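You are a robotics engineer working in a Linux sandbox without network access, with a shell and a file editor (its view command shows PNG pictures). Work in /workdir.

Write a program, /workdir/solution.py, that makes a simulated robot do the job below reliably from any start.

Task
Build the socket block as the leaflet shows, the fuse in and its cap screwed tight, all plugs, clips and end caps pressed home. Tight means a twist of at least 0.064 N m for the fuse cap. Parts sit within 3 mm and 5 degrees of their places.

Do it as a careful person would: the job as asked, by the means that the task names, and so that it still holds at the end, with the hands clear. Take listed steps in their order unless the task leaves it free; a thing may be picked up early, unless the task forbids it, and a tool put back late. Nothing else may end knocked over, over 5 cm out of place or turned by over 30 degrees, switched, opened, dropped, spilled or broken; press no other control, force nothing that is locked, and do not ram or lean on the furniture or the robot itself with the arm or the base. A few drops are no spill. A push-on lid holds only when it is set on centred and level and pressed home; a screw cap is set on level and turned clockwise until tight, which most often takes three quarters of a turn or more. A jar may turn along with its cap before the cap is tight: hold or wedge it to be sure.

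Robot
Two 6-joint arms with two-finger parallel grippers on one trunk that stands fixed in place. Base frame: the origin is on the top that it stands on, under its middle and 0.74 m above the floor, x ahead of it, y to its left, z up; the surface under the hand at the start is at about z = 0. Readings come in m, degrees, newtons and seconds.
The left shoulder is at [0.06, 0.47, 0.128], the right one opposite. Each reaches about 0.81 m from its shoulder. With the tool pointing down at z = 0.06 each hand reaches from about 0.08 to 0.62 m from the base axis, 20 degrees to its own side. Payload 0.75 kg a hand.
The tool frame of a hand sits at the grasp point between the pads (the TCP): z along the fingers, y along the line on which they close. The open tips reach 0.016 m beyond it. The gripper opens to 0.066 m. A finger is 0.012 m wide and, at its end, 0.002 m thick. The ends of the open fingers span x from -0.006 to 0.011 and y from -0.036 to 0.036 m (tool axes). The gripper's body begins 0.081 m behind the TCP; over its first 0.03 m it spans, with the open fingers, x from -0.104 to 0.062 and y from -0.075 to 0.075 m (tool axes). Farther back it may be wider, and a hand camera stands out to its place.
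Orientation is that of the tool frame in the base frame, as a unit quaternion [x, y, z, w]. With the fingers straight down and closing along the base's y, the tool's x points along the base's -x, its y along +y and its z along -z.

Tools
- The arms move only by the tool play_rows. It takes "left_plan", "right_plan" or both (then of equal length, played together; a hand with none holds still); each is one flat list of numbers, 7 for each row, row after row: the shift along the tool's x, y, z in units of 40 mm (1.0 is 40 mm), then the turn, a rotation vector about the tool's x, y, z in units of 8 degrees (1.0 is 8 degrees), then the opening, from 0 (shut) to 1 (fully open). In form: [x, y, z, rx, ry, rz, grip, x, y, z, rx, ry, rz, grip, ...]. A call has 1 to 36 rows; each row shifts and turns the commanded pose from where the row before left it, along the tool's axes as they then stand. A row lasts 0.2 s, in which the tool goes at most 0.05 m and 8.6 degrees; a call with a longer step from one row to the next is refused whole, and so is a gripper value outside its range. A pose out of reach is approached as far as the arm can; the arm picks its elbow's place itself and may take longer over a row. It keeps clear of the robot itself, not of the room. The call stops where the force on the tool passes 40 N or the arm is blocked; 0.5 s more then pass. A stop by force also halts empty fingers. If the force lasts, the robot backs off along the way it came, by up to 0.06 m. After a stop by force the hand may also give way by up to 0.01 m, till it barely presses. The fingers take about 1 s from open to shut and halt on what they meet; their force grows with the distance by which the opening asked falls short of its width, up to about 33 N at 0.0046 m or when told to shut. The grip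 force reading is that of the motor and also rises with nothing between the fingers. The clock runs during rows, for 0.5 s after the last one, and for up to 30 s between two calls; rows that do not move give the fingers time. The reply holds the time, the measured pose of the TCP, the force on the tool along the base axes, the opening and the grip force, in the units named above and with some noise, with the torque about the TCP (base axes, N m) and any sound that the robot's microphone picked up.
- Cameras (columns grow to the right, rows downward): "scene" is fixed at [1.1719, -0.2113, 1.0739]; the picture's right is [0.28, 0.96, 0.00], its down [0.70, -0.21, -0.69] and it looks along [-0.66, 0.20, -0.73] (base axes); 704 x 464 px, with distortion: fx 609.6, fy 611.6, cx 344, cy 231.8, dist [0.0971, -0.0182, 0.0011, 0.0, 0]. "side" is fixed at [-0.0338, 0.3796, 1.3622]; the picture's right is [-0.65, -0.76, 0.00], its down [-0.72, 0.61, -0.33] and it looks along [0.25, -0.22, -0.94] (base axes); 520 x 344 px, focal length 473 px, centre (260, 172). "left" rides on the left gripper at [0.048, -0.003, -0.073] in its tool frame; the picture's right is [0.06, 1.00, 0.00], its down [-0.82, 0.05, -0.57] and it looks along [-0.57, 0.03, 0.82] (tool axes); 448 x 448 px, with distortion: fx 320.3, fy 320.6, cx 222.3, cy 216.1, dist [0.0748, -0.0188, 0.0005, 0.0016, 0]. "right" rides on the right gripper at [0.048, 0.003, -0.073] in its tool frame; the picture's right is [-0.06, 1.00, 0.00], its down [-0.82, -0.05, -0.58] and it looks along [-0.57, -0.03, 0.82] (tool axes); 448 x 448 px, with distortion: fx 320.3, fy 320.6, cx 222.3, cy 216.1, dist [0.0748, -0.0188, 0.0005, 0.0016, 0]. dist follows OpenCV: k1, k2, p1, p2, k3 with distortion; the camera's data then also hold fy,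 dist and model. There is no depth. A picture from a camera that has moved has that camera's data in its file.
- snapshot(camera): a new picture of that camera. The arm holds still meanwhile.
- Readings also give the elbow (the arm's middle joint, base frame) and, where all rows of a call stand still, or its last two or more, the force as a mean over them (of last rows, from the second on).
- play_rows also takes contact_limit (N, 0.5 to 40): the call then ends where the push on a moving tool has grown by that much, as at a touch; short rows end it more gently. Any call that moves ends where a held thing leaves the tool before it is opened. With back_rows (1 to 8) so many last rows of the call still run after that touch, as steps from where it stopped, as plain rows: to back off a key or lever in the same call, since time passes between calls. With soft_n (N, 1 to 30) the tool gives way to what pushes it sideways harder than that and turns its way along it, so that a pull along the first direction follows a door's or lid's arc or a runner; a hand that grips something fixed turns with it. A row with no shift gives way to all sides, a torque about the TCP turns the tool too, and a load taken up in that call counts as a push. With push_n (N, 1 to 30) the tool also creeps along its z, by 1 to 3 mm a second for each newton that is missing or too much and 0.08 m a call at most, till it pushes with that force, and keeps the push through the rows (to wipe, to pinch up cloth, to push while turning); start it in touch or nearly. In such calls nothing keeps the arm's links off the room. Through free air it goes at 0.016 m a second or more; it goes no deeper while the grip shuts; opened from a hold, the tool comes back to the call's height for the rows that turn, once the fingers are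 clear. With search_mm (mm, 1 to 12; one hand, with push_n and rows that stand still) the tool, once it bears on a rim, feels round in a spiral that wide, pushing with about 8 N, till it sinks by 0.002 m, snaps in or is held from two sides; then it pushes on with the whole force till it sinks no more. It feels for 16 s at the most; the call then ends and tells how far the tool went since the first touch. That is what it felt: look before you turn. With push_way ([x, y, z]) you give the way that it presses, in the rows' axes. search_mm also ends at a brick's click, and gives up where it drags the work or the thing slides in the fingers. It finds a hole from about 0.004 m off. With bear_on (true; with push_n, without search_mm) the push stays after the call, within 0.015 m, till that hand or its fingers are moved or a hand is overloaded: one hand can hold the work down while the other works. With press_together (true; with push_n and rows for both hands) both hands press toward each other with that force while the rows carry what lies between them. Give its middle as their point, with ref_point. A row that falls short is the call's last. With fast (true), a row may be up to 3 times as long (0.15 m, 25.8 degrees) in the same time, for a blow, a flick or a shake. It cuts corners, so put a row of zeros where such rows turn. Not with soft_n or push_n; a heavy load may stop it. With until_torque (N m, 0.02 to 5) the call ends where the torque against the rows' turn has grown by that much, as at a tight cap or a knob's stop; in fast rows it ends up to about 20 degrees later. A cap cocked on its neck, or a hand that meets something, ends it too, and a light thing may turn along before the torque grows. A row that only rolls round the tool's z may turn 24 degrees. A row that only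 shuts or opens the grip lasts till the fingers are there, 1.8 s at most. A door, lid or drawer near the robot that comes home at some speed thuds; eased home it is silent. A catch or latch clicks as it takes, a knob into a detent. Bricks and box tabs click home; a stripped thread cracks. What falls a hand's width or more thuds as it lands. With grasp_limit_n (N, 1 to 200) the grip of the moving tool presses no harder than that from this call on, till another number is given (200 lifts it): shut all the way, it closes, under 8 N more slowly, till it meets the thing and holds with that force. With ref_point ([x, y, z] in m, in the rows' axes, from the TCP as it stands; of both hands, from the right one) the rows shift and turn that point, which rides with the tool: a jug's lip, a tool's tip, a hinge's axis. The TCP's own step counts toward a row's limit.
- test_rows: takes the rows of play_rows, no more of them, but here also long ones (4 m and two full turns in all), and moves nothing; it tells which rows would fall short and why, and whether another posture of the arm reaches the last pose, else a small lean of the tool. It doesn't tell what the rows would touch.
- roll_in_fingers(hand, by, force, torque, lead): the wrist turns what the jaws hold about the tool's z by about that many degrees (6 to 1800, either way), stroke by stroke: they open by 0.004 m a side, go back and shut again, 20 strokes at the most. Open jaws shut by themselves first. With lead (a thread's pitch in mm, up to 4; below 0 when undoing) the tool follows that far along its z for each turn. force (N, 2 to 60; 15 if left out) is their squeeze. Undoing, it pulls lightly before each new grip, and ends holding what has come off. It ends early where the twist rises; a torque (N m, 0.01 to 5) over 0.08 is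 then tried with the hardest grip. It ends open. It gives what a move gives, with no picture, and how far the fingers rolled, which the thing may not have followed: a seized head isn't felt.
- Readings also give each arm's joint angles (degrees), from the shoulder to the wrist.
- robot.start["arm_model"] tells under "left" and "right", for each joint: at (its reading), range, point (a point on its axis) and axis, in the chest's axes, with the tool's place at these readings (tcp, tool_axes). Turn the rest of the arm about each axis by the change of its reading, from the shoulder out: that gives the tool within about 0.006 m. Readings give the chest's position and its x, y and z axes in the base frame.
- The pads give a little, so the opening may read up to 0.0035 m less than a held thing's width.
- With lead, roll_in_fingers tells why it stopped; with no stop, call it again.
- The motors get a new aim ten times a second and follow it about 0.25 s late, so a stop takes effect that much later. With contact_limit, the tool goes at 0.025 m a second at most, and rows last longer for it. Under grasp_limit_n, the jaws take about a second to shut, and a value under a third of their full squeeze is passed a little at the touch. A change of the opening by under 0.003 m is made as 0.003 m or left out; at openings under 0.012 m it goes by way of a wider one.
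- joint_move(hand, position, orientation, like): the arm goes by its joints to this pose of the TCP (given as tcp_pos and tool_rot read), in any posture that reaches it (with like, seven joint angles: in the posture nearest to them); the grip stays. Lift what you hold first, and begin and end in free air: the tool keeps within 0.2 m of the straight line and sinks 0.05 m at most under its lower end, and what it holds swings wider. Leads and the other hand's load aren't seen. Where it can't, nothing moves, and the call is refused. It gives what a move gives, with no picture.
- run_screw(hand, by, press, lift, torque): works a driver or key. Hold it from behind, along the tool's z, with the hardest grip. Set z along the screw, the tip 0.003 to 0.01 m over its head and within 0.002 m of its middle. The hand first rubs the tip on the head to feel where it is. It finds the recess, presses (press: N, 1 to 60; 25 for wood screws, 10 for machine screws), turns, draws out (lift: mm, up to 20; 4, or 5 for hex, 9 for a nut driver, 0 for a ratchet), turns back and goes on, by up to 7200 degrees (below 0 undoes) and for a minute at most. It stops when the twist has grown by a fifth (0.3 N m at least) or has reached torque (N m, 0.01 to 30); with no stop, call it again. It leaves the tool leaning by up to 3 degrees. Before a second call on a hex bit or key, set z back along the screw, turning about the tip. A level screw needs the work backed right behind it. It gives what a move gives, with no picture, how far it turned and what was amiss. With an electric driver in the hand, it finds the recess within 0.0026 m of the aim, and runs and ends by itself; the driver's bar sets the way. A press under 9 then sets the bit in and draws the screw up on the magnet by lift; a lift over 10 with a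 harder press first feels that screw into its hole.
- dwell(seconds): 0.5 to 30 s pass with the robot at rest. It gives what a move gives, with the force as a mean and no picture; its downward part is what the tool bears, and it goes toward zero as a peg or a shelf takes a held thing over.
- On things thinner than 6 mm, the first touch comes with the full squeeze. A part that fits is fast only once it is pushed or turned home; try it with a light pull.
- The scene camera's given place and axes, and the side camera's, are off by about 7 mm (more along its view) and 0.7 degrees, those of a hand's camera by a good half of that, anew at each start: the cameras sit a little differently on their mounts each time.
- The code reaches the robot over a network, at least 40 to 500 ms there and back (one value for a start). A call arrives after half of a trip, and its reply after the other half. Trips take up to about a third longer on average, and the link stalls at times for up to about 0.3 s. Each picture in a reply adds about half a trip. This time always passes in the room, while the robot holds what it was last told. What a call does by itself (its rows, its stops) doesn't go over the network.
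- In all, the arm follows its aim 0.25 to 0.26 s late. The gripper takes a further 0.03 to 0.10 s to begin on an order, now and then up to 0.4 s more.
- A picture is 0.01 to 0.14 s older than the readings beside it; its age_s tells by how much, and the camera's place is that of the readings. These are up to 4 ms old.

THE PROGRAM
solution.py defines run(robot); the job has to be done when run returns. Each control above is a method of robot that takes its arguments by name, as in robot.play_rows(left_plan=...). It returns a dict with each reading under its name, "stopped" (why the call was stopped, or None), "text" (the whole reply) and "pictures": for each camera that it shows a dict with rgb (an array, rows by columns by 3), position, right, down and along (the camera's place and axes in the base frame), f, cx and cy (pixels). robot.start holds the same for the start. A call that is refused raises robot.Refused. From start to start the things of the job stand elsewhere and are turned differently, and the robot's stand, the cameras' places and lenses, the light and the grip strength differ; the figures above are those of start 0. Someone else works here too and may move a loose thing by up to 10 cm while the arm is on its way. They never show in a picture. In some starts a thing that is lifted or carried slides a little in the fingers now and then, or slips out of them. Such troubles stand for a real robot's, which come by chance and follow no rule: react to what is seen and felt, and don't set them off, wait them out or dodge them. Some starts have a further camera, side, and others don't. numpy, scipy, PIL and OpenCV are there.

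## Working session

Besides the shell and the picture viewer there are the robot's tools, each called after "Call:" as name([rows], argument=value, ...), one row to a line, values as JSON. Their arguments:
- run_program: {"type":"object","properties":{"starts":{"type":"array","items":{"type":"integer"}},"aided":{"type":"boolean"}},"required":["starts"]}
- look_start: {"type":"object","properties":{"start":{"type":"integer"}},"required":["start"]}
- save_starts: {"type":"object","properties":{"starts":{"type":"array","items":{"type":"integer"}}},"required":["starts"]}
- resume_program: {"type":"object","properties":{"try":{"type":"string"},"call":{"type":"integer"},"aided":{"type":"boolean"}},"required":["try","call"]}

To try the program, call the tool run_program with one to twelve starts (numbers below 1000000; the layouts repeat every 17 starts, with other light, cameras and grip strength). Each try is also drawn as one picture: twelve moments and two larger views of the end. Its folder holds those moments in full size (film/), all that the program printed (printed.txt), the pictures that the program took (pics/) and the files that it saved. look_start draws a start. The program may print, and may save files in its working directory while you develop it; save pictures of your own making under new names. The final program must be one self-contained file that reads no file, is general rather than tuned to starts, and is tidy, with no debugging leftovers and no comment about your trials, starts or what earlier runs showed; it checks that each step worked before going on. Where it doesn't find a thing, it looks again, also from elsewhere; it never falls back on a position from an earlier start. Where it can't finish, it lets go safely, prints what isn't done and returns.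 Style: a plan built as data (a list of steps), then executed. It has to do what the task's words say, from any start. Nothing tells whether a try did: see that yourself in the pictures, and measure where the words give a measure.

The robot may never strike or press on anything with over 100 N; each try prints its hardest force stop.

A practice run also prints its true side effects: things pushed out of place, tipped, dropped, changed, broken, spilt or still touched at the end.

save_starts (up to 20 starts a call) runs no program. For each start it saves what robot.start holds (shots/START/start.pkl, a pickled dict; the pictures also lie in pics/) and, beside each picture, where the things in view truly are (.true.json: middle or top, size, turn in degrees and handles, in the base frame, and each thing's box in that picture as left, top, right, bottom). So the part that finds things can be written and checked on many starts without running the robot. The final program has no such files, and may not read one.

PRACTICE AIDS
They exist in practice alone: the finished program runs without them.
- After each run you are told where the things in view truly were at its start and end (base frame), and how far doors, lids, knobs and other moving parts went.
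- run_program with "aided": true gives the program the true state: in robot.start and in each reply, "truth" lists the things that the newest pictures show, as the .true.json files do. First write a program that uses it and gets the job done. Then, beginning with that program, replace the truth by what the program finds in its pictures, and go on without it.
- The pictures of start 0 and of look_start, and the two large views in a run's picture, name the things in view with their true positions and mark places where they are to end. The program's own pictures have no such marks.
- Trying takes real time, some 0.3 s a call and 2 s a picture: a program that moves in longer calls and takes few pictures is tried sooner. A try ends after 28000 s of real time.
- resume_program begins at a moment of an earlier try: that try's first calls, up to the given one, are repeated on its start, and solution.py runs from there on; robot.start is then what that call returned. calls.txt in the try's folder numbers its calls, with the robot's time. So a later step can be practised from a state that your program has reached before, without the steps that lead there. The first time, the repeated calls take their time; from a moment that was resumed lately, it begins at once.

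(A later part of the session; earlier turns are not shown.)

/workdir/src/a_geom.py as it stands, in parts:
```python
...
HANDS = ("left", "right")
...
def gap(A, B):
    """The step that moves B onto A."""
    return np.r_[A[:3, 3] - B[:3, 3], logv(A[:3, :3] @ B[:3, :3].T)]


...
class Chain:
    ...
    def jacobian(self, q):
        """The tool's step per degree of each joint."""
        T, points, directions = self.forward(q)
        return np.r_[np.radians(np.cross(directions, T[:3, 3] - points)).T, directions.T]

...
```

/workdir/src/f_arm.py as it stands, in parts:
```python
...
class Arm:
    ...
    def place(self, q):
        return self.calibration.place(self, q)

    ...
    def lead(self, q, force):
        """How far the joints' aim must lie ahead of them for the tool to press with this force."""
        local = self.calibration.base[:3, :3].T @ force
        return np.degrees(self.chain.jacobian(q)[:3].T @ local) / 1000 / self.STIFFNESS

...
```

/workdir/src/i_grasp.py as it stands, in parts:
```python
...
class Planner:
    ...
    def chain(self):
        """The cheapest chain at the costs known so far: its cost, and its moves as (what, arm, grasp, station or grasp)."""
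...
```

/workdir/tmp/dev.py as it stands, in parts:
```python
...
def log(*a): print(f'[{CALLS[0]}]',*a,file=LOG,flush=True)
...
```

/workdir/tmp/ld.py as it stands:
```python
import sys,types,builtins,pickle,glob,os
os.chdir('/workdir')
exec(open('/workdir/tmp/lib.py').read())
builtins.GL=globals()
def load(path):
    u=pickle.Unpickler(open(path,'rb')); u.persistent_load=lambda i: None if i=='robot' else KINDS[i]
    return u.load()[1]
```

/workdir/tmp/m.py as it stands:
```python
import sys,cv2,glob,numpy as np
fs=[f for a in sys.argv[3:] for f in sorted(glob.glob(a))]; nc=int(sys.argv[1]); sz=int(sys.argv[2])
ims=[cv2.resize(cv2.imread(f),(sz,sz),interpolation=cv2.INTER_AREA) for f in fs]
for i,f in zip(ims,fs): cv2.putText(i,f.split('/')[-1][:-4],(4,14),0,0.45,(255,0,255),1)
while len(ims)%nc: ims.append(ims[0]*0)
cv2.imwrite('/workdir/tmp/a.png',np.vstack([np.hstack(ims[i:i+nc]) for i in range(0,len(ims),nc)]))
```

```bash
cd /workdir && cat > tmp/s.sh <<'E'
#!/bin/bash
# s.sh RUN : key lines ; s.sh RUN a b : all lines between calls a and b
f=/workdir/runs/$1/log.txt
if [ -z "$2" ]; then grep -aE "TROUBLE|FAILED|RESULT|STOPPED|Error|end;" $f | sed -E 's/ +/ /g; s/\[ /[/g' | cut -c1-${W:-130}
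else awk -v a=$2 -v b=$3 '{n=substr($1,2)+0; if ($1 ~ /^\[[0-9]+\]$/) on=(n>=a && n<=b); if (on) print}' $f | grep -av "^\[[0-9]*\] saved" | sed -E 's/ +/ /g; s/\[ /[/g; s/\[(-?[0-9]+, )+-?[0-9]+\] //' | cut -c1-${W:-170}; fi
E
chmod +x tmp/s.sh; for s in 0 10; do echo "== $s"; tmp/s.sh 021_start$s; done
```

```text
== 0
[54] TROUBLE the end cap is no longer where it was
[115] RESULT end cap True [-0.57 -0.07 0.89 0.03 0.23 -0.09]
[203] RESULT switch module [-0.49 -0.9 -0.16 -0.23 -0.13 0.29]
[297] RESULT white outlet [-0.21 0.11 0.12 -0.11 0.04 0.39]
[366] RESULT grey outlet [0.29 1.09 -0.24 0.52 -0.14 -0.05]
[487] RESULT red outlet [0.13 0.15 -0.39 0.43 -0.13 0.08]
[584] TROUBLE the charger module does not go under the rail's lips
[657] RESULT charger module [-0.29 -0.69 0.25 0.43 -0.34 0.28]
[726] RESULT data module [-0.29 -0.09 0.09 0.11 -0.15 0.27]
[754] TROUBLE the left camera finds no place to look from
[756] TROUBLE the left camera finds no place to look from
[758] TROUBLE the left camera finds no place to look from
[760] TROUBLE the left camera finds no place to look from
[761] FAILED end cap
[834] TROUBLE the fuse is no longer where it was
[843] TROUBLE no way to take the fuse to its place
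[852] TROUBLE no way to take the fuse to its place
[861] TROUBLE no way to take the fuse to its place
[861] FAILED fuse
[953] RESULT fuse cap [-1.45 0.41 3.23 1.24 0.19 -0.63]
[1002] RESULT clip True [-0.5 0.31 0.14 0.36 0.81 0.13]
[1042] TROUBLE no free way for the left arm
[1043] TROUBLE no free way for the left arm
[1044] TROUBLE no free way for the left arm
[1044] TROUBLE no free way for the left arm
[1044] FAILED clip
[1087] RESULT outlet tester True [-0.09 0.56 0.63 0.26 0.18 0.14]
[1144] TROUBLE the plug timer does not go home
[1253] TROUBLE the plug timer finds no way into its place
[1351] TROUBLE the plug timer finds no way into its place
[1434] TROUBLE the plug timer finds no way into its place
[1435] FAILED plug timer
[1575] TROUBLE the phone charger finds no way into its place
[1680] TROUBLE the phone charger finds no way into its place
[1774] TROUBLE the phone charger finds no way into its place
[1867] TROUBLE the phone charger finds no way into its place
[1868] FAILED phone charger
[1889] TROUBLE the left camera finds no place to look from
[1891] TROUBLE the left camera finds no place to look from
[1893] TROUBLE the left camera finds no place to look from
[1895] TROUBLE the left camera finds no place to look from
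[1896] FAILED purple stick
[1916] TROUBLE the left camera finds no place to look from
[1918] TROUBLE the left camera finds no place to look from
[1920] TROUBLE the left camera finds no place to look from
[1922] TROUBLE the left camera finds no place to look from
[1923] FAILED pink stick
[1944] TROUBLE the right hand did not get the teal stick
[2105] TROUBLE the teal stick finds no way into its place
[2200] STOPPED left stopped in row 2 (left hand): the force on the tool passed its limit at 40 N (the readings are from after the 
[2211] RESULT teal stick False [-1.67 31.65 -23.98 6.03 -0.22 0.41]
[2320] TROUBLE the white stick finds no way into its place
[2413] TROUBLE the white stick finds no way into its place
[2510] TROUBLE the white stick finds no way into its place
[2615] TROUBLE the white stick finds no way into its place
[2616] FAILED white stick
[2622] end; robot time 3397.5 cpu 163
== 10
[82] RESULT end cap True [-0.42 0.09 0.7 0.25 -0.11 0.06]
[112] TROUBLE the switch module is no longer where it was
[180] RESULT switch module [0.14 0.44 -0.5 -0.03 -0.23 0.2 ]
[266] RESULT white outlet [0.36 0.36 -0.13 0.2 0.02 -0.01]
[346] RESULT grey outlet [0.57 0.56 0.14 0.23 -0.52 0.04]
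[409] RESULT red outlet [-0.14 0.32 0.43 -0.15 -0.21 0.1 ]
[422] TROUBLE the right hand did not get the charger module
[470] RESULT charger module [0.18 0.74 0.13 0.07 -0.42 0.09]
[534] RESULT data module [-0.36 0.62 0.01 -0.03 -0.06 -0.22]
[586] RESULT end cap True [0.01 0.54 0.9 -0.48 0.09 -0.15]
[652] TROUBLE the fuse is no longer where it was
[661] TROUBLE no way to take the fuse to its place
[669] TROUBLE no way to take the fuse to its place
[677] TROUBLE no way to take the fuse to its place
[677] FAILED fuse
[739] RESULT fuse cap [0.34 1.6 1.99 -7.2 -0.53 159.86]
[790] RESULT clip True [-0.62 0.25 -0.13 0.52 0.95 0.02]
[842] RESULT clip True [-0.54 0.01 0.39 -0.81 -0.69 0.18]
[923] RESULT outlet tester True [-0.66 1.18 0.46 0.38 -0.34 -0.37]
[972] STOPPED right stopped in row 2 (right hand): the force on the tool passed its limit at 40 N (the readings are from after the
[983] RESULT plug timer True [-0.52 -5.12 6.08 0.4 0.08 0.52]
[1134] TROUBLE the phone charger finds no way into its place
[1261] TROUBLE the phone charger finds no way into its place
[1383] TROUBLE the phone charger does not go home
[1470] STOPPED right stopped in row 2 (right hand): the force on the tool passed its limit at 40 N (the readings are from after th
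[1473] TROUBLE the phone charger does not go home
[1474] FAILED phone charger
[1610] TROUBLE the purple stick finds no way into its place
[1717] TROUBLE the purple stick finds no way into its place
[1832] TROUBLE the purple stick finds no way into its place
[1947] TROUBLE the purple stick finds no way into its place
[1948] FAILED purple stick
[2080] TROUBLE the pink stick finds no way into its place
[2196] TROUBLE the pink stick finds no way into its place
[2307] TROUBLE the pink stick finds no way into its place
[2416] TROUBLE the pink stick finds no way into its place
[2417] FAILED pink stick
[2420] end; robot time 3184.2 cpu 155
```

```bash
cd /workdir && for s in 3 6 7 13; do echo "== $s"; W=110 tmp/s.sh 021_start$s; done; W=150 tmp/s.sh 021_start10 946 1060
```

```text
== 3
[147] RESULT end cap True [-0.84 0.18 0.87 0.09 0.2 -0.06]
[230] RESULT switch module [-0.09 0.37 -0.25 -0.03 -0.11 0.01]
[344] RESULT white outlet [0.09 0.27 -0.08 -0.04 -0.03 -0.02]
[421] RESULT grey outlet [0.57 0.35 4.47 -0.17 -0.04 -0.04]
[435] TROUBLE the left hand did not get the red outlet
[477] STOPPED right stopped in row 8 (right hand): the held thing left the tool; the commanded pose is now the
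[478] TROUBLE the red outlet slipped out of the right hand
[496] TROUBLE the red outlet is no longer where it was
[516] STOPPED right stopped in row 8 (right hand): the held thing left the tool; the commanded pose is now the
[517] TROUBLE the red outlet slipped out of the right hand
[518] FAILED red outlet
[520] end; robot time 898.8 cpu 90
== 6
[54] STOPPED left left hand out of reach, approached as far as the arm can
[55] STOPPED left left hand out of reach, approached as far as the arm can
[56] STOPPED left left hand out of reach, approached as far as the arm can
[58] TROUBLE the left hand did not get the end cap
[67] STOPPED left left hand out of reach, approached as far as the arm can
[68] STOPPED left left hand out of reach, approached as far as the arm can
[69] STOPPED left left hand out of reach, approached as far as the arm can
[71] TROUBLE the left hand did not get the end cap
[78] STOPPED left left hand out of reach, approached as far as the arm can
[78] TROUBLE the left arm met something
[85] STOPPED left left hand out of reach, approached as far as the arm can
[85] TROUBLE the left arm met something
[86] FAILED end cap
[189] RESULT switch module [-0.19 4.61 0.01 0.65 0.88 -0.14]
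[293] RESULT white outlet [-0.17 3.51 0.11 0.05 -0.8 -0.14]
[306] STOPPED right stopped in row 4 (right hand): the held thing left the tool; the commanded pose is now the
[307] TROUBLE the grey outlet slipped out of the right hand
[528] RESULT grey outlet [-0.75 -2.33 -0.68 -1.17 0.09 0.07]
[583] TROUBLE the red outlet is no longer where it was
[590] TROUBLE the red outlet is no longer where it was
[597] TROUBLE the red outlet is no longer where it was
[604] TROUBLE the red outlet is no longer where it was
[605] FAILED red outlet
[606] end; robot time 977.0 cpu 80
== 7
[81] RESULT end cap True [-0.83 0.08 0.9 0.23 -0.08 0.36]
[147] RESULT switch module [0.12 0.25 0.12 0.22 0.04 0.62]
[231] RESULT white outlet [-0.11 -0.1 -0.13 -0.07 0.03 -0.07]
[277] RESULT grey outlet [0.36 0.48 1.01 -0.05 -0.01 0.03]
[386] RESULT red outlet [0.2 0.19 0.46 0.52 -0.27 -0.06]
[424] RESULT charger module [0.45 0.21 0.16 -0.08 -0.31 0.03]
[494] RESULT data module [0.55 -0.55 0.48 -0.15 -0.14 0.09]
[515] STOPPED left stopped in row 5 (left hand): the force on the tool passed its limit at 40 N (the readings 
[519] TROUBLE the left camera finds no place to look from
[521] TROUBLE the left camera finds no place to look from
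[523] TROUBLE the left camera finds no place to look from
[525] TROUBLE the left camera finds no place to look from
[526] FAILED end cap
[597] TROUBLE the fuse is nowhere to be seen
[607] TROUBLE the fuse is no longer where it was
[620] TROUBLE no way to take the fuse to its place
[632] TROUBLE no way to take the fuse to its place
[632] FAILED fuse
[649] TROUBLE the right hand did not get the fuse cap
[667] TROUBLE the right hand did not get the fuse cap
[741] TROUBLE the right hand did not get the fuse cap
[760] STOPPED right stopped in row 1 (right hand): the force on the tool passed its limit at 40 N (the reading
[762] STOPPED right stopped in row 1 (right hand): the force on the tool passed its limit at 43 N (the reading
[764] TROUBLE the right hand did not get the fuse cap
[765] FAILED fuse cap
[876] RESULT clip True [-0.63 0.41 -0.12 0.38 1.22 1. ]
[950] RESULT clip True [-0.34 0.11 -0.08 0.42 4.57 -0.42]
[991] TROUBLE the outlet tester finds no way into its place
[1091] STOPPED right stopped in row 2 (right hand): the force on the tool passed its limit at 40 N (the readin
[1094] TROUBLE the outlet tester does not go home
[1106] TROUBLE the outlet tester finds no way into its place
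[1117] TROUBLE the outlet tester finds no way into its place
[1118] FAILED outlet tester
[1120] STOPPED right stopped in row 5 (right hand): the force on the tool passed its limit at 40 N (the readin
[1123] STOPPED right stopped in row 3 (right hand): the force on the tool passed its limit at 40 N (the readin
[1123] end; robot time 2207.8 cpu 194
== 13
[90] TROUBLE the right camera finds no place to look from
[92] TROUBLE the right camera finds no place to look from
[94] TROUBLE the right camera finds no place to look from
[96] TROUBLE the right camera finds no place to look from
[97] FAILED end cap
[152] RESULT switch module [-0.14 2.94 0.21 -0.45 -0.28 0.23]
[218] TROUBLE the white outlet is no longer where it was
[225] TROUBLE the white outlet is no longer where it was
[232] TROUBLE the white outlet is no longer where it was
[239] TROUBLE the white outlet is no longer where it was
[240] FAILED white outlet
[241] end; robot time 471.1 cpu 67
[948] at grasp plug timer [-0.27 0.16 -0.77 0.07 0.02 -0.12] sweep 4.5 width 50.8
[949] closed 40.9 of 42.2 [-0.05 0.58 -1.32 0.34 0.14 -0.06]
[953] inspect 1 plug timer [1.45 -0.06 -0.63 0.02 0.13 0.16] share 0.71 of 175 width 40.9 <cam 0.82/152 ok 1.0>
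[953] plan plug timer 0.8 [('fit', 'right', 15)]
[957] inspect 2 plug timer [1.63 -0.03 -0.5 -0.01 0.17 0.14] share 0.74 of 243 width 40.9 <cam 0.89/293 ok 0.4> <cam 0.78/191 ok 0.6>
[957] measure grey outlet [-0.14 -0.37 0.05 -0.01 0.03 0.06] <fill 0.03 edges 0.82/83 q 1.66 lead 0> at [0.13 26.07 38.26] -89.9 rail [-0.49 0.72 0.1 
[962] hover [0. 0.] [0.15 0.14 1.58 -0.08 -0.12 -0.27]
[963] feel 0 [0.13 0.63 0.25 0.07 -0.16 0.07] [0.3, 3.1, 0.9] 
[964] feel 2 [-0.56 -1.15 -3.57 -0.19 0.06 0.29] [8.4, 15.1, 3.3] 
[965] feel 4 [-0.37 -0.74 -5.81 -0.26 -0.16 0.04] [1.3, 3.2, 6.8] 
[966] feel 7 [-0.46 -1.28 -10.75 -0.58 -0.37 0.38] [2.4, 8.1, 8.5] 
[967] push 9 [-1.95 23.32 96.3 ] [8.8, 19.3, 14.3] 
[968] push 12 [-2.91 23.17 96.28] [8.6, 20.5, 18.4] 
[969] push 15 [-3.44 22.16 96.16] [2.0, 9.8, 15.4] 
[970] push 18 [-3.89 20.85 95.55] [6.8, 19.7, 20.3] 
[971] push 21 [-4.25 18.74 94.72] [10.9, 25.7, 24.7] pop
[972] STOPPED right stopped in row 2 (right hand): the force on the tool passed its limit at 40 N (the readings are from after the stop); the commande
[973] pressed plug timer True [-2.04 -8.14 4.46 -3.22 -5.64 0.97]
[975] inspect 2 plug timer [-1.73 -0.11 -1.32 -0.65 -3.11 0.76] share 0.66 of 224 width 41.3 <cam 0.81/284 ok 0.2> <cam 0.81/161 ok 0.5>
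[975] seen [-1.98 -5.38 6.3 0.06 -4.78 0.6 ]
[983] measure plug timer [1.46 0.25 -0.22 0.32 4.86 -0.06] <fill 0.29 edges 0.84/190 q 1.96 lead 0> at [-0.6 21.46 81.44] 0.7 rail [-0.67 0.08 0.08]
[983] RESULT plug timer True [-0.52 -5.12 6.08 0.4 0.08 0.52]
[983] === step 14 phone charger t 1847.8 19:03:37
[987] measure red outlet [-0.41 2.09 -0.04 -0.02 -0.02 0.47] <fill 0.56 edges 0.52/190 q 1.61 lead 0> at [-0.32 -20.79 38.38] -89.6 rail [-0.78 0.01 0
[992] confirm phone charger [0.24 -0.08 0.84 -0.02 -0.82 -0.02] <fill 0.52 edges 0.80/156 q 2.11 lead 20>
[992] plan phone charger 5.2 [('pick', 'left', 1), ('pass', 'left', 42), ('fit', 'right', 0)]
[994] before grasp phone charger [0.14 -0.04 -0.58 0.08 0.02 0.18] <fill 0.71 edges 0.88/96 q 2.46 lead 0> <cam 0.94/74 ok 0.9>
[997] at grasp phone charger [0.85 -0.29 0.2 -0.04 -0.23 0.4 ] sweep 7.0 width 45.9
[998] closed 31.0 of 31.8 [1.66 -0.2 1.11 -0.02 -0.34 0.41]
[1000] inspect 1 phone charger [-0.24 -0.06 -0.58 0.09 1.21 -0.41] share 0.87 of 99 width 31.0 <cam 0.88/59 ok 1.0>
[1000] plan phone charger 4.2 [('pass', 'left', 42), ('fit', 'right', 0)]
[1002] inspect 1 phone charger [-0.38 -0.04 -0.67 0.1 1.28 -0.28] share 0.85 of 98 width 31.0 <cam 0.86/406 ok 1.1>
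[1004] hand over phone charger [-0.84 -0.26 0.14 -0.55 0.95 -0.48] share 0.88 of 62 <cam 0.86/211 ok 0.8> [0.88, 0.7, 0.87, 0.7, 0.87]
[1008] at grasp phone charger [-0.64 -0.62 0.28 -0.02 0.12 -0.14] sweep 4.5 width 40.3
[1009] closed 31.0 of 31.8 [-1.08 -0.48 -0.79 -0.03 -0.03 -0.17]
[1013] inspect 1 phone charger [1.08 -0.16 0.22 0.02 0.61 -0.19] share 0.91 of 64 width 31.0 <cam 0.88/220 ok 0.7>
[1013] plan phone charger 0.2 [('fit', 'right', 0)]
[1017] inspect 2 phone charger [1.16 -0.12 0.06 -0.11 0.61 -0.13] share 0.82 of 98 width 31.0 <cam 0.87/401 ok 0.8> <cam 0.87/161 ok 1.2>
[1017] measure red outlet [-0.08 -0.08 -0.02 0.01 -0. 0.26] <fill 0.65 edges 0.55/71 q 1.76 lead 0> at [-0.12 -20.62 38.37] -89.3 rail [-1.03 -0.24 0.
[1022] hover [0. 0.] [0.03 -0.33 1.31 -0.07 0.02 -0.08]
[1023] feel 0 [0.13 -0.13 1.31 -0.07 0.02 -0.08] [8.0, 16.4, 10.9] 
[1024] feel 2 [0.34 -0.83 1.23 -0.23 0.02 -0.08] [-4.6, -9.8, -4.7] 
[1025] feel 4 [0.44 -0.73 1.15 0.03 -0.22 -0.14] [4.9, 10.1, 6.0] 
[1026] feel 7 [0.44 -0.53 0.93 -0.14 -0.06 -0.08] [-10.7, -17.9, 6.2] 
[1032] hover [-0.2 0.2] [0.23 0.57 1.99 0.16 -0.04 0.41]
[1033] feel 0 [-0.17 0.17 1. -0.07 0.02 0.08] [8.9, 15.3, 9.8] 
[1034] feel 2 [-0.07 0.07 1.01 0.02 -0.06 -0.15] [7.9, 14.9, 6.2] 
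[1035] feel 4 [-0.36 -0.14 0.91 0.27 -0.13 -0.04] [0.1, 0.5, 11.6] 
[1036] feel 7 [-0.36 -0.14 0.91 0.27 -0.13 -0.04] [-6.0, -8.0, 8.2] 
[1041] hover [0.2 0.6] [0.13 0.07 1.2 -0.06 0.02 -0.08]
[1042] feel 0 [0.32 0.68 1.31 0.02 -0.05 -0.08] [6.3, 10.8, 14.0] 
[1043] feel 2 [0.22 0.48 1.31 0.02 -0.05 -0.08] [7.9, 15.0, 13.9] 
[1044] feel 4 [-0.17 0.58 1.15 0.11 -0.3 0.1 ] [0.2, 2.5, 12.3] 
[1045] feel 7 [-0.17 0.58 1.15 0.11 -0.3 0.1 ] [-8.3, -13.9, 8.5] 
[1052] hover [0.8 0.4] [1.72 0.48 1.02 0.1 -0.13 -0.08]
[1053] feel 0 [1.42 0.27 0.93 0.18 -0.21 -0.06] [10.7, 19.3, 10.4] 
[1054] feel 2 [1.13 -0.23 0.83 -0.15 -0.06 0.08] [-8.9, -15.7, 1.6] 
[1055] feel 4 [1.04 -0.44 0.93 0.09 -0.13 0.1 ] [10.2, 18.9, 14.7] 
[1056] feel 7 [0.74 -0.12 0.67 -0.31 -0.23 0.16] [-9.3, -17.9, 6.8] 
```

```bash
cd /workdir
(W=120 tmp/s.sh 021_start0 1060 1146; W=120 tmp/s.sh 021_start10 895 923) | grep -aE "hover|feel|push|pressed|seen|plan|measure" | cut -c1-125
```

```text
[1063] plan outlet tester 0.2 [('fit', 'left', 0)]
[1067] measure white outlet [-0.1 0.01 -0.15 -0.01 -0. -0.17] <fill -0.20 edges 0.90/115 q 1.59 lead 0> at [-0.36 76.04 
[1071] hover [0. 0.] [-0.29 0.29 1.66 -0.07 0.05 -0.02]
[1072] feel 0 [-1.07 0.81 -1.85 0.05 -0.07 -0.11] [0.1, -1.8, 4.4] 
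[1073] feel 2 [-0.98 0.3 -5.97 0.4 0.27 0.12] [-6.5, 10.0, 1.0] 
[1074] push 9 [-6.36 78.06 108.36] [3.8, -4.3, 10.8] 
[1075] push 12 [-6.76 78.46 105.35] [-0.8, 0.4, 13.1] 
[1076] push 15 [-7.05 78.57 102.02] [4.8, -7.4, 18.5] 
[1077] push 18 [-7.54 78.57 99.62] [7.9, -9.7, 26.3] snap
[1078] pressed outlet tester True [-2.61 1.74 0.59 0.3 0.14 0.06]
[1080] seen [-0.26 0.79 0.75 0.2 -0.48 0.1 ]
[1087] measure outlet tester [0.17 -0.23 -0.12 0.06 0.66 0.04] <fill 0.60 edges 0.92/97 q 2.43 lead 0> at [-0.4 76.8 79.
[1091] measure grey outlet [-0.69 -0.32 0.27 -0. -0.13 -0.06] <fill 0.10 edges 0.79/193 q 1.68 lead 0> at [0.22 26.69 38
[1096] plan plug timer 6.2 [('pick', 'left', 0), ('pass', 'left', 44), ('fit', 'right', 16)]
[1106] plan plug timer 5.2 [('pass', 'left', 44), ('fit', 'right', 16)]
[1119] plan plug timer 0.8 [('fit', 'right', 15)]
[1123] measure grey outlet [0.13 -0.22 0.08 -0.02 0.01 0.43] <fill -0.03 edges 0.79/73 q 1.55 lead 0> at [0.11 26.44 38.
[1131] hover [0. 0.] [-0.54 -0.53 -0.14 -0.26 0.31 0.05]
[1132] feel 0 [0.34 -0.28 -0.52 0. -0.08 0.02] [10.7, 18.2, 1.6] 
[1133] feel 2 [0.45 -0.95 -1.78 -0.15 -0.25 0.01] [-2.0, -2.9, 1.9] 
[1134] feel 4 [0.02 -1.29 -6.71 -0.47 -0.43 0.09] [-6.5, -11.8, -0.5] 
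[1135] push 9 [-0.99 21.57 101.02] [6.5, 15.6, 12.4] 
[1136] push 12 [-1.71 20.93 100.9 ] [5.3, 14.8, 14.6] 
[1137] push 15 [-2.32 18.8 100.6 ] [2.3, 10.7, 15.9] 
[1138] push 18 [-2.8 16.67 100.44] [3.2, 10.1, 19.1] 
[1139] push 21 [-3.29 13.54 99.96] [1.4, 7.7, 20.7] 
[1140] push 24 [-3.47 9.73 99.4 ] [9.4, 22.1, 27.2] 
[1141] push 26 [-3.86 6.68 99.18] [9.7, 23.0, 29.1] 
[1142] pressed plug timer False [-1.84 -19.51 6.66 -5.04 -5.77 -0.98]
[1144] seen [-2.69 -17.47 7.82 -0.97 -5.46 -1.19]
[1145] plan plug timer 0.5 [('fit', 'right', 11)]
[899] plan outlet tester 0.0 [('fit', 'left', 0)]
[903] measure white outlet [0.05 -0.1 -0.01 0. 0.01 -0.14] <fill -0.13 edges 0.92/103 q 1.72 lead 0> at [-0.17 75.91 38.
[905] hover [0. 0.] [-0.16 0.03 1.98 0.16 -0.03 -0.08]
[906] feel 0 [-0.37 0.44 -0.42 0.16 -0.02 -0.11] [1.7, -3.0, 4.8] 
[907] feel 2 [-0.48 0.98 -3.63 0.27 0.1 -0.02] [0.8, -0.3, 4.8] 
[908] feel 4 [-0.62 1.18 -6.81 0.15 -0. -0.18] [1.9, -4.3, 6.7] 
[909] push 9 [3.32 77.71 105.14] [3.2, -6.6, 9.4] 
[910] push 12 [2.91 77.35 102.73] [3.3, -6.3, 15.1] 
[911] push 15 [3.01 77.62 100.49] [5.5, -9.2, 20.1] 
[912] push 18 [2.47 77.22 97.78] [4.3, -9.8, 20.4] 
[913] push 21 [2.84 77.47 95.86] [7.8, -13.8, 28.7] snap
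[914] pressed outlet tester True [-0.68 1.26 0.24 -0.02 -1.12 -0.25]
[916] seen [-0.46 1.4 0.25 -0.09 -0.19 -0.24]
[923] measure outlet tester [-0.2 -0.22 0.21 0.47 -0.16 -0.13] <fill 0.60 edges 0.91/86 q 2.43 lead 0> at [-0.33 76.97 7
```

```bash
cd /workdir && python3 tmp/m.py 4 400 'runs/021_start10/v0957*.jpg' 'runs/021_start10/v0975*.jpg' 'runs/021_start10/v098[37]*.jpg' 'runs/021_start10/v1017*inspect.jpg'
```

```text
(no output)
```

View /workdir/tmp/a.png

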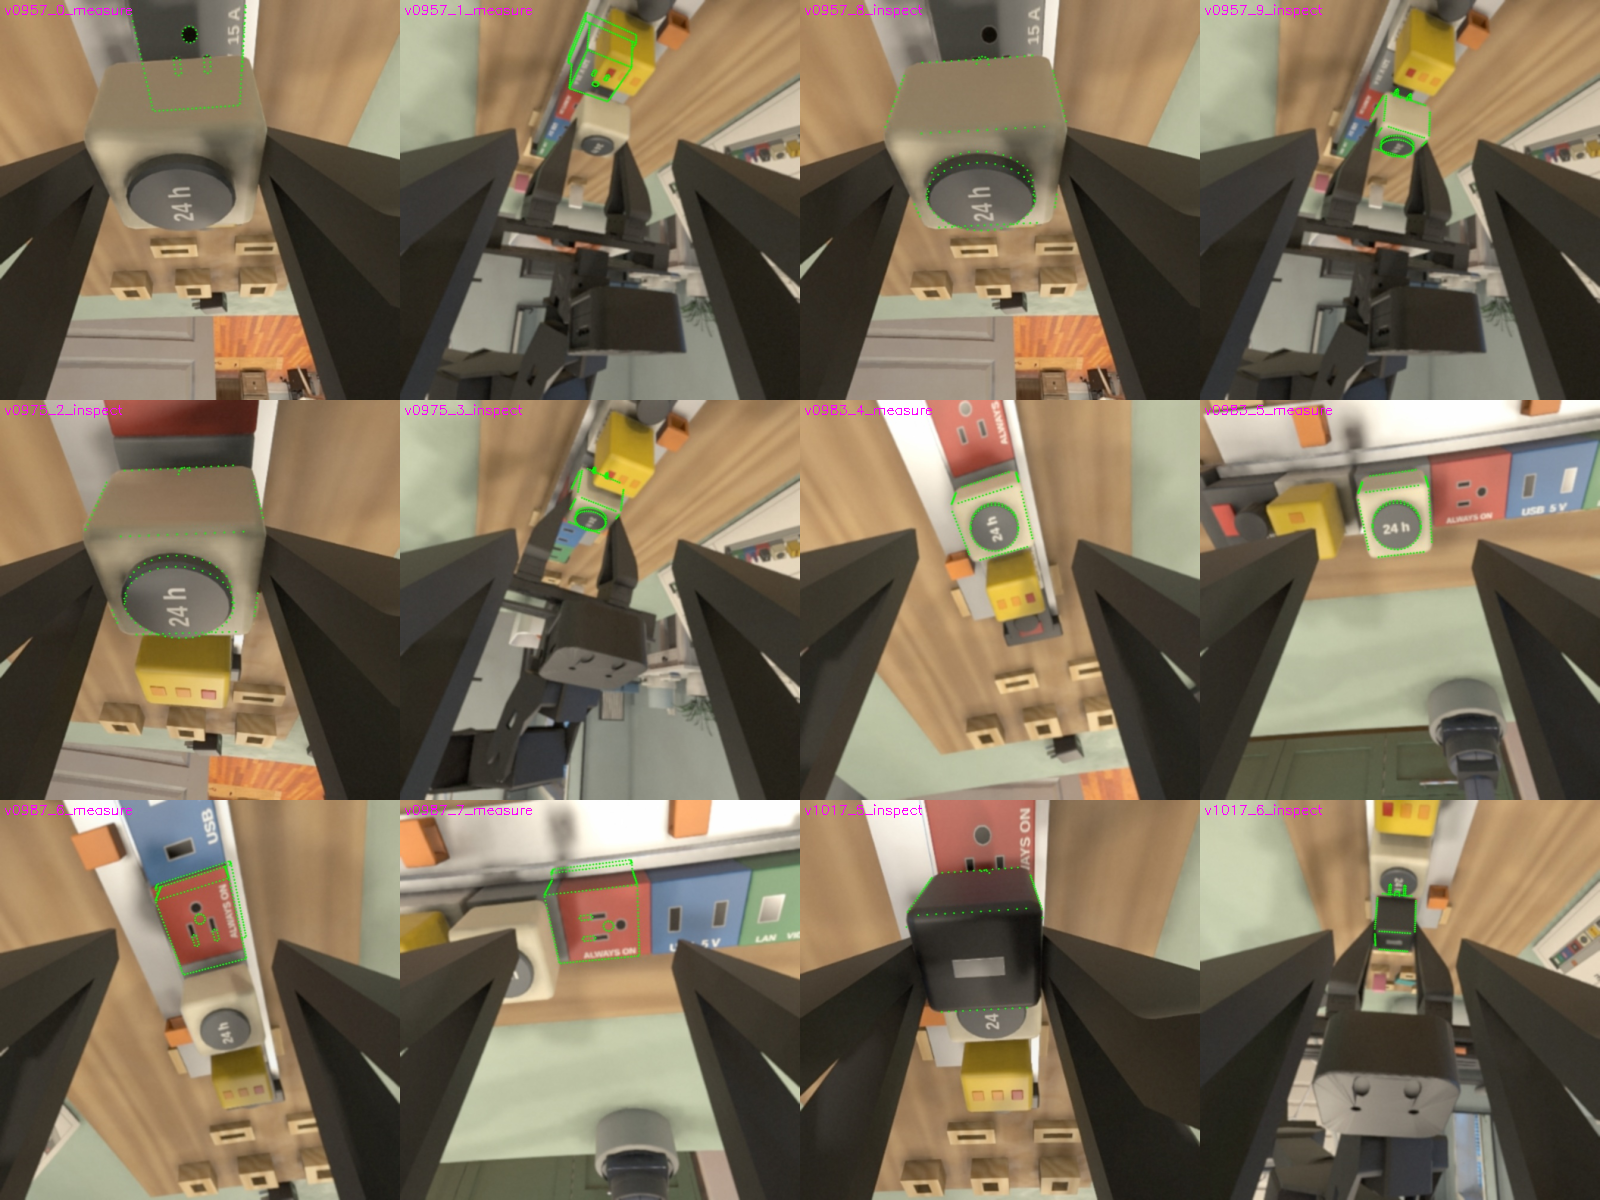

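```bash
cd /workdir && cat > tmp/q.py <<'E'
exec(open('/workdir/tmp/ld.py').read())
run,s,a,b=sys.argv[1],sys.argv[2],int(sys.argv[3]),int(sys.argv[4])
job=load(f'runs/{run}/{s}.pkl'); T=pickle.load(open(f'runs/{run}/trace.pkl','rb'))
T0=None
for r in T:
    if a<=r['call']<=b and 'cmd' in r:
        arm=job.arms[HANDS.index(r['hand'])]; P=arm.place(r['q']); T0=P if T0 is None else T0
        J=arm.chain.jacobian(r['q']); Jm=np.r_[np.degrees(J[:3])/1000,J[3:]]
        tau=Jm.T@np.r_[r['F'],r['M']]
        f=r.get('force'); lead=arm.lead(r['q'],f) if f is not None else 0*tau
        if r['call']==a: print('q',r['q'])
        print(r['call'],gap(P,T0).round(1),'cmd-q',(r['cmd']-r['q'])[:5].round(2),'lead',lead[1:5].round(2),'tau',tau[:5].round(1),'way',r.get('way',tau)[[1,2,4]].round(1))
E
python3 tmp/q.py 021_start10 s13 962 972 | sed -E 's/ +/ /g'; python3 tmp/q.py 021_start10 s12 905 914| sed -E 's/ +/ /g'
```

```text
q [ 60.85 -38.59 40.71 10.45 74.4 -32.25]
962 [0. 0. 0. 0. 0. 0.] cmd-q [-0.02 -2.2 0.6 -0.17 -0.65] lead [ 0. -0. -0. -0.] tau [-0.5 0.2 -0.9 -0. -1.1] way [-1. 1. -1.]
963 [-0. 0.5 -1.3 0.1 -0. 0.3] cmd-q [-0.09 -0.92 0.88 0.31 -0.76] lead [0. 0. 0. 0.] tau [ 0.6 -0.7 -1.1 0.2 -0.8] way [ 0. 1. -1.]
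964 [-0.7 -1.3 -5.1 -0.1 0.2 0.6] cmd-q [-0.01 -0.89 0.16 -0.27 -0.24] lead [ 0.25 0.17 -0.41 0.14] tau [-0.6 -2. -4.5 0.1 -3.3] way [-0.3 1. -1. ]
965 [-0.5 -0.9 -7.4 -0.2 -0. 0.3] cmd-q [-0.08 1. 0.35 -0.6 -0.34] lead [ 0.51 0.35 -0.79 0.28] tau [ 0.2 -3.7 -2.8 0.5 -0.6] way [ 1. 0.2 -1. ]
966 [ -0.6 -1.4 -12.3 -0.5 -0.2 0.6] cmd-q [-0.21 1.2 0.72 -0.67 0.02] lead [ 0.89 0.61 -1.35 0.48] tau [ 0.8 -5. -4.6 0.7 -1.8] way [ 1. 1. -1.]
967 [ -1.1 -2.1 -15.3 -0.8 -0.8 0.9] cmd-q [-0.21 0.79 0.85 -1.13 0.32] lead [ 1.14 0.78 -1.62 0.61] tau [ 0.2 -8.8 -9.4 1. -4.6] way [ 0.3 1. -1. ]
968 [ -2. -2.3 -15.3 -1.2 -1.5 1. ] cmd-q [-0.38 1.28 1.57 -1.24 0.1 ] lead [ 1.52 1.04 -1.95 0.82] tau [ 0.5 -11.1 -11. 1.4 -4.9] way [ 0.3 1. -1. ]
969 [ -2.6 -3.3 -15.5 -1.9 -2.7 1.1] cmd-q [-0.45 1.72 1.74 -1.03 0.23] lead [ 1.9 1.3 -2.04 1.03] tau [ 1.3 -9.6 -7.8 1.3 -2.9] way [ 0.3 1. -1. ]
970 [ -3. -4.6 -16.1 -2.4 -3.8 1.1] cmd-q [-0.45 2.24 1.62 -1.01 0.78] lead [ 2.27 1.56 -1.96 1.25] tau [ 1.3 -12.6 -11.8 1.4 -5.2] way [ 0.3 1. -1. ]
971 [ -3.4 -6.7 -16.9 -2.9 -4.9 1.1] cmd-q [-0.36 2.83 1.49 -1. 1.21] lead [ 2.64 1.82 -1.76 1.47] tau [ 0.7 -14.9 -14.6 1.1 -6.3] way [ 0.3 1. -1. ]
972 [ -3.8 -7.4 -16.7 -3.2 -5.6 1.2] cmd-q [0. 0. 0. 0. 0.] lead [ 3.01 2.09 -1.65 1.68] tau [0.5 1.7 4.4 0.2 3.1] way [ 0.4 1. -1. ]
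q [-52.34 -60.32 74.76 -4.07 76.78 -54.35]
905 [0. 0. 0. 0. 0. 0.] cmd-q [ 0.29 -0.2 0.32 -0.14 -0.33] lead [-0. -0. -0. -0.] tau [ 0.1 -1.7 -1.8 -0.1 -0.4] way [ 1. 1. -1.]
906 [-0.2 0.4 -2.4 -0. 0. -0. ] cmd-q [ 0.27 -0.28 0.38 -0.23 -0.54] lead [0. 0. 0. 0.] tau [-0.2 -1.9 -2. -0.2 -0.4] way [ 0.8 1. -1. ]
907 [-0.3 0.9 -5.6 0.1 0.1 0.1] cmd-q [ 0.22 -0.11 0.27 -0.04 -0.32] lead [ 0.19 0.14 0.15 -0.02] tau [ 0.2 -2. -1.4 -0. 0. ] way [ 0.9 1. -1. ]
908 [-0.5 1.1 -8.8 -0. 0. -0.1] cmd-q [ 0.19 0.13 0.2 0.12 -0.11] lead [ 0.38 0.29 0.3 -0.03] tau [-0.4 -2.8 -2.9 -0.3 -0.6] way [ 0.8 1. -1. ]
909 [ -0.3 1.4 -12.1 0.1 0. -0. ] cmd-q [ 0.16 0.24 0.87 0.58 -0.21] lead [ 0.85 0.64 0.67 -0.07] tau [-0.5 -4.2 -4.6 -0.5 -1.3] way [ 0.7 1. -1. ]
910 [ -0.7 1. -14.5 0.1 -0.4 0.1] cmd-q [0.39 0.82 0.84 0.49 0.12] lead [ 1.14 0.86 0.8 -0.07] tau [-0.4 -6.6 -6.1 -0.6 -1.2] way [ 0.7 1. -1. ]
911 [ -0.6 1.3 -16.7 0.2 -0.7 0. ] cmd-q [ 0.24 1.02 1.25 0.72 -0.21] lead [ 1.42 1.07 0.93 -0.08] tau [-0.4 -8.9 -8.6 -0.6 -1.9] way [ 0.7 1. -1. ]
912 [ -1.1 0.9 -19.4 0.1 -0.6 -0. ] cmd-q [ 0.22 1.29 1.42 1.16 -0.1 ] lead [ 1.71 1.28 1.14 -0.09] tau [-0.9 -9.1 -8.7 -1. -1.9] way [ 0.7 1. -1. ]
913 [ -0.8 1.1 -21.4 -0.2 -1.1 -0.2] cmd-q [0.21 1.87 1.36 1.06 0.25] lead [ 1.99 1.5 1.23 -0.05] tau [ -0.8 -12.7 -12.5 -0.8 -2.8] way [ 0.8 1. -1. ]
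914 [ -0.9 1.2 -21.2 -0.2 -1.1 -0.2] cmd-q [ 0.17 -1.16 -0.36 -0.03 -0.14] lead [0. 0. 0. 0.] tau [-0.1 1. 1. 0. 0.1] way [0. 0. 0.]
```

```bash
cd /workdir; ls; wc -l src/*; ls runs | tail -20
```

```text
old
pics
runs
shots
solution.py
src
start0
tmp
   178 src/a_geom.py
   155 src/b_shape.py
   203 src/c_models.py
   236 src/d_view.py
   108 src/e_calib.py
   192 src/f_arm.py
   296 src/g_find.py
   210 src/h_cell.py
   220 src/i_grasp.py
   271 src/j_hands.py
   284 src/k_job.py
  2353 total
011_start6
011_start7
011_start8
011_start9
012_start3
013_start3
014_start3
015_start3
016_start3
017_start3
018_start3
018_start7
019_start3
020_start3
021_start0
021_start10
021_start13
021_start3
021_start6
021_start7
```

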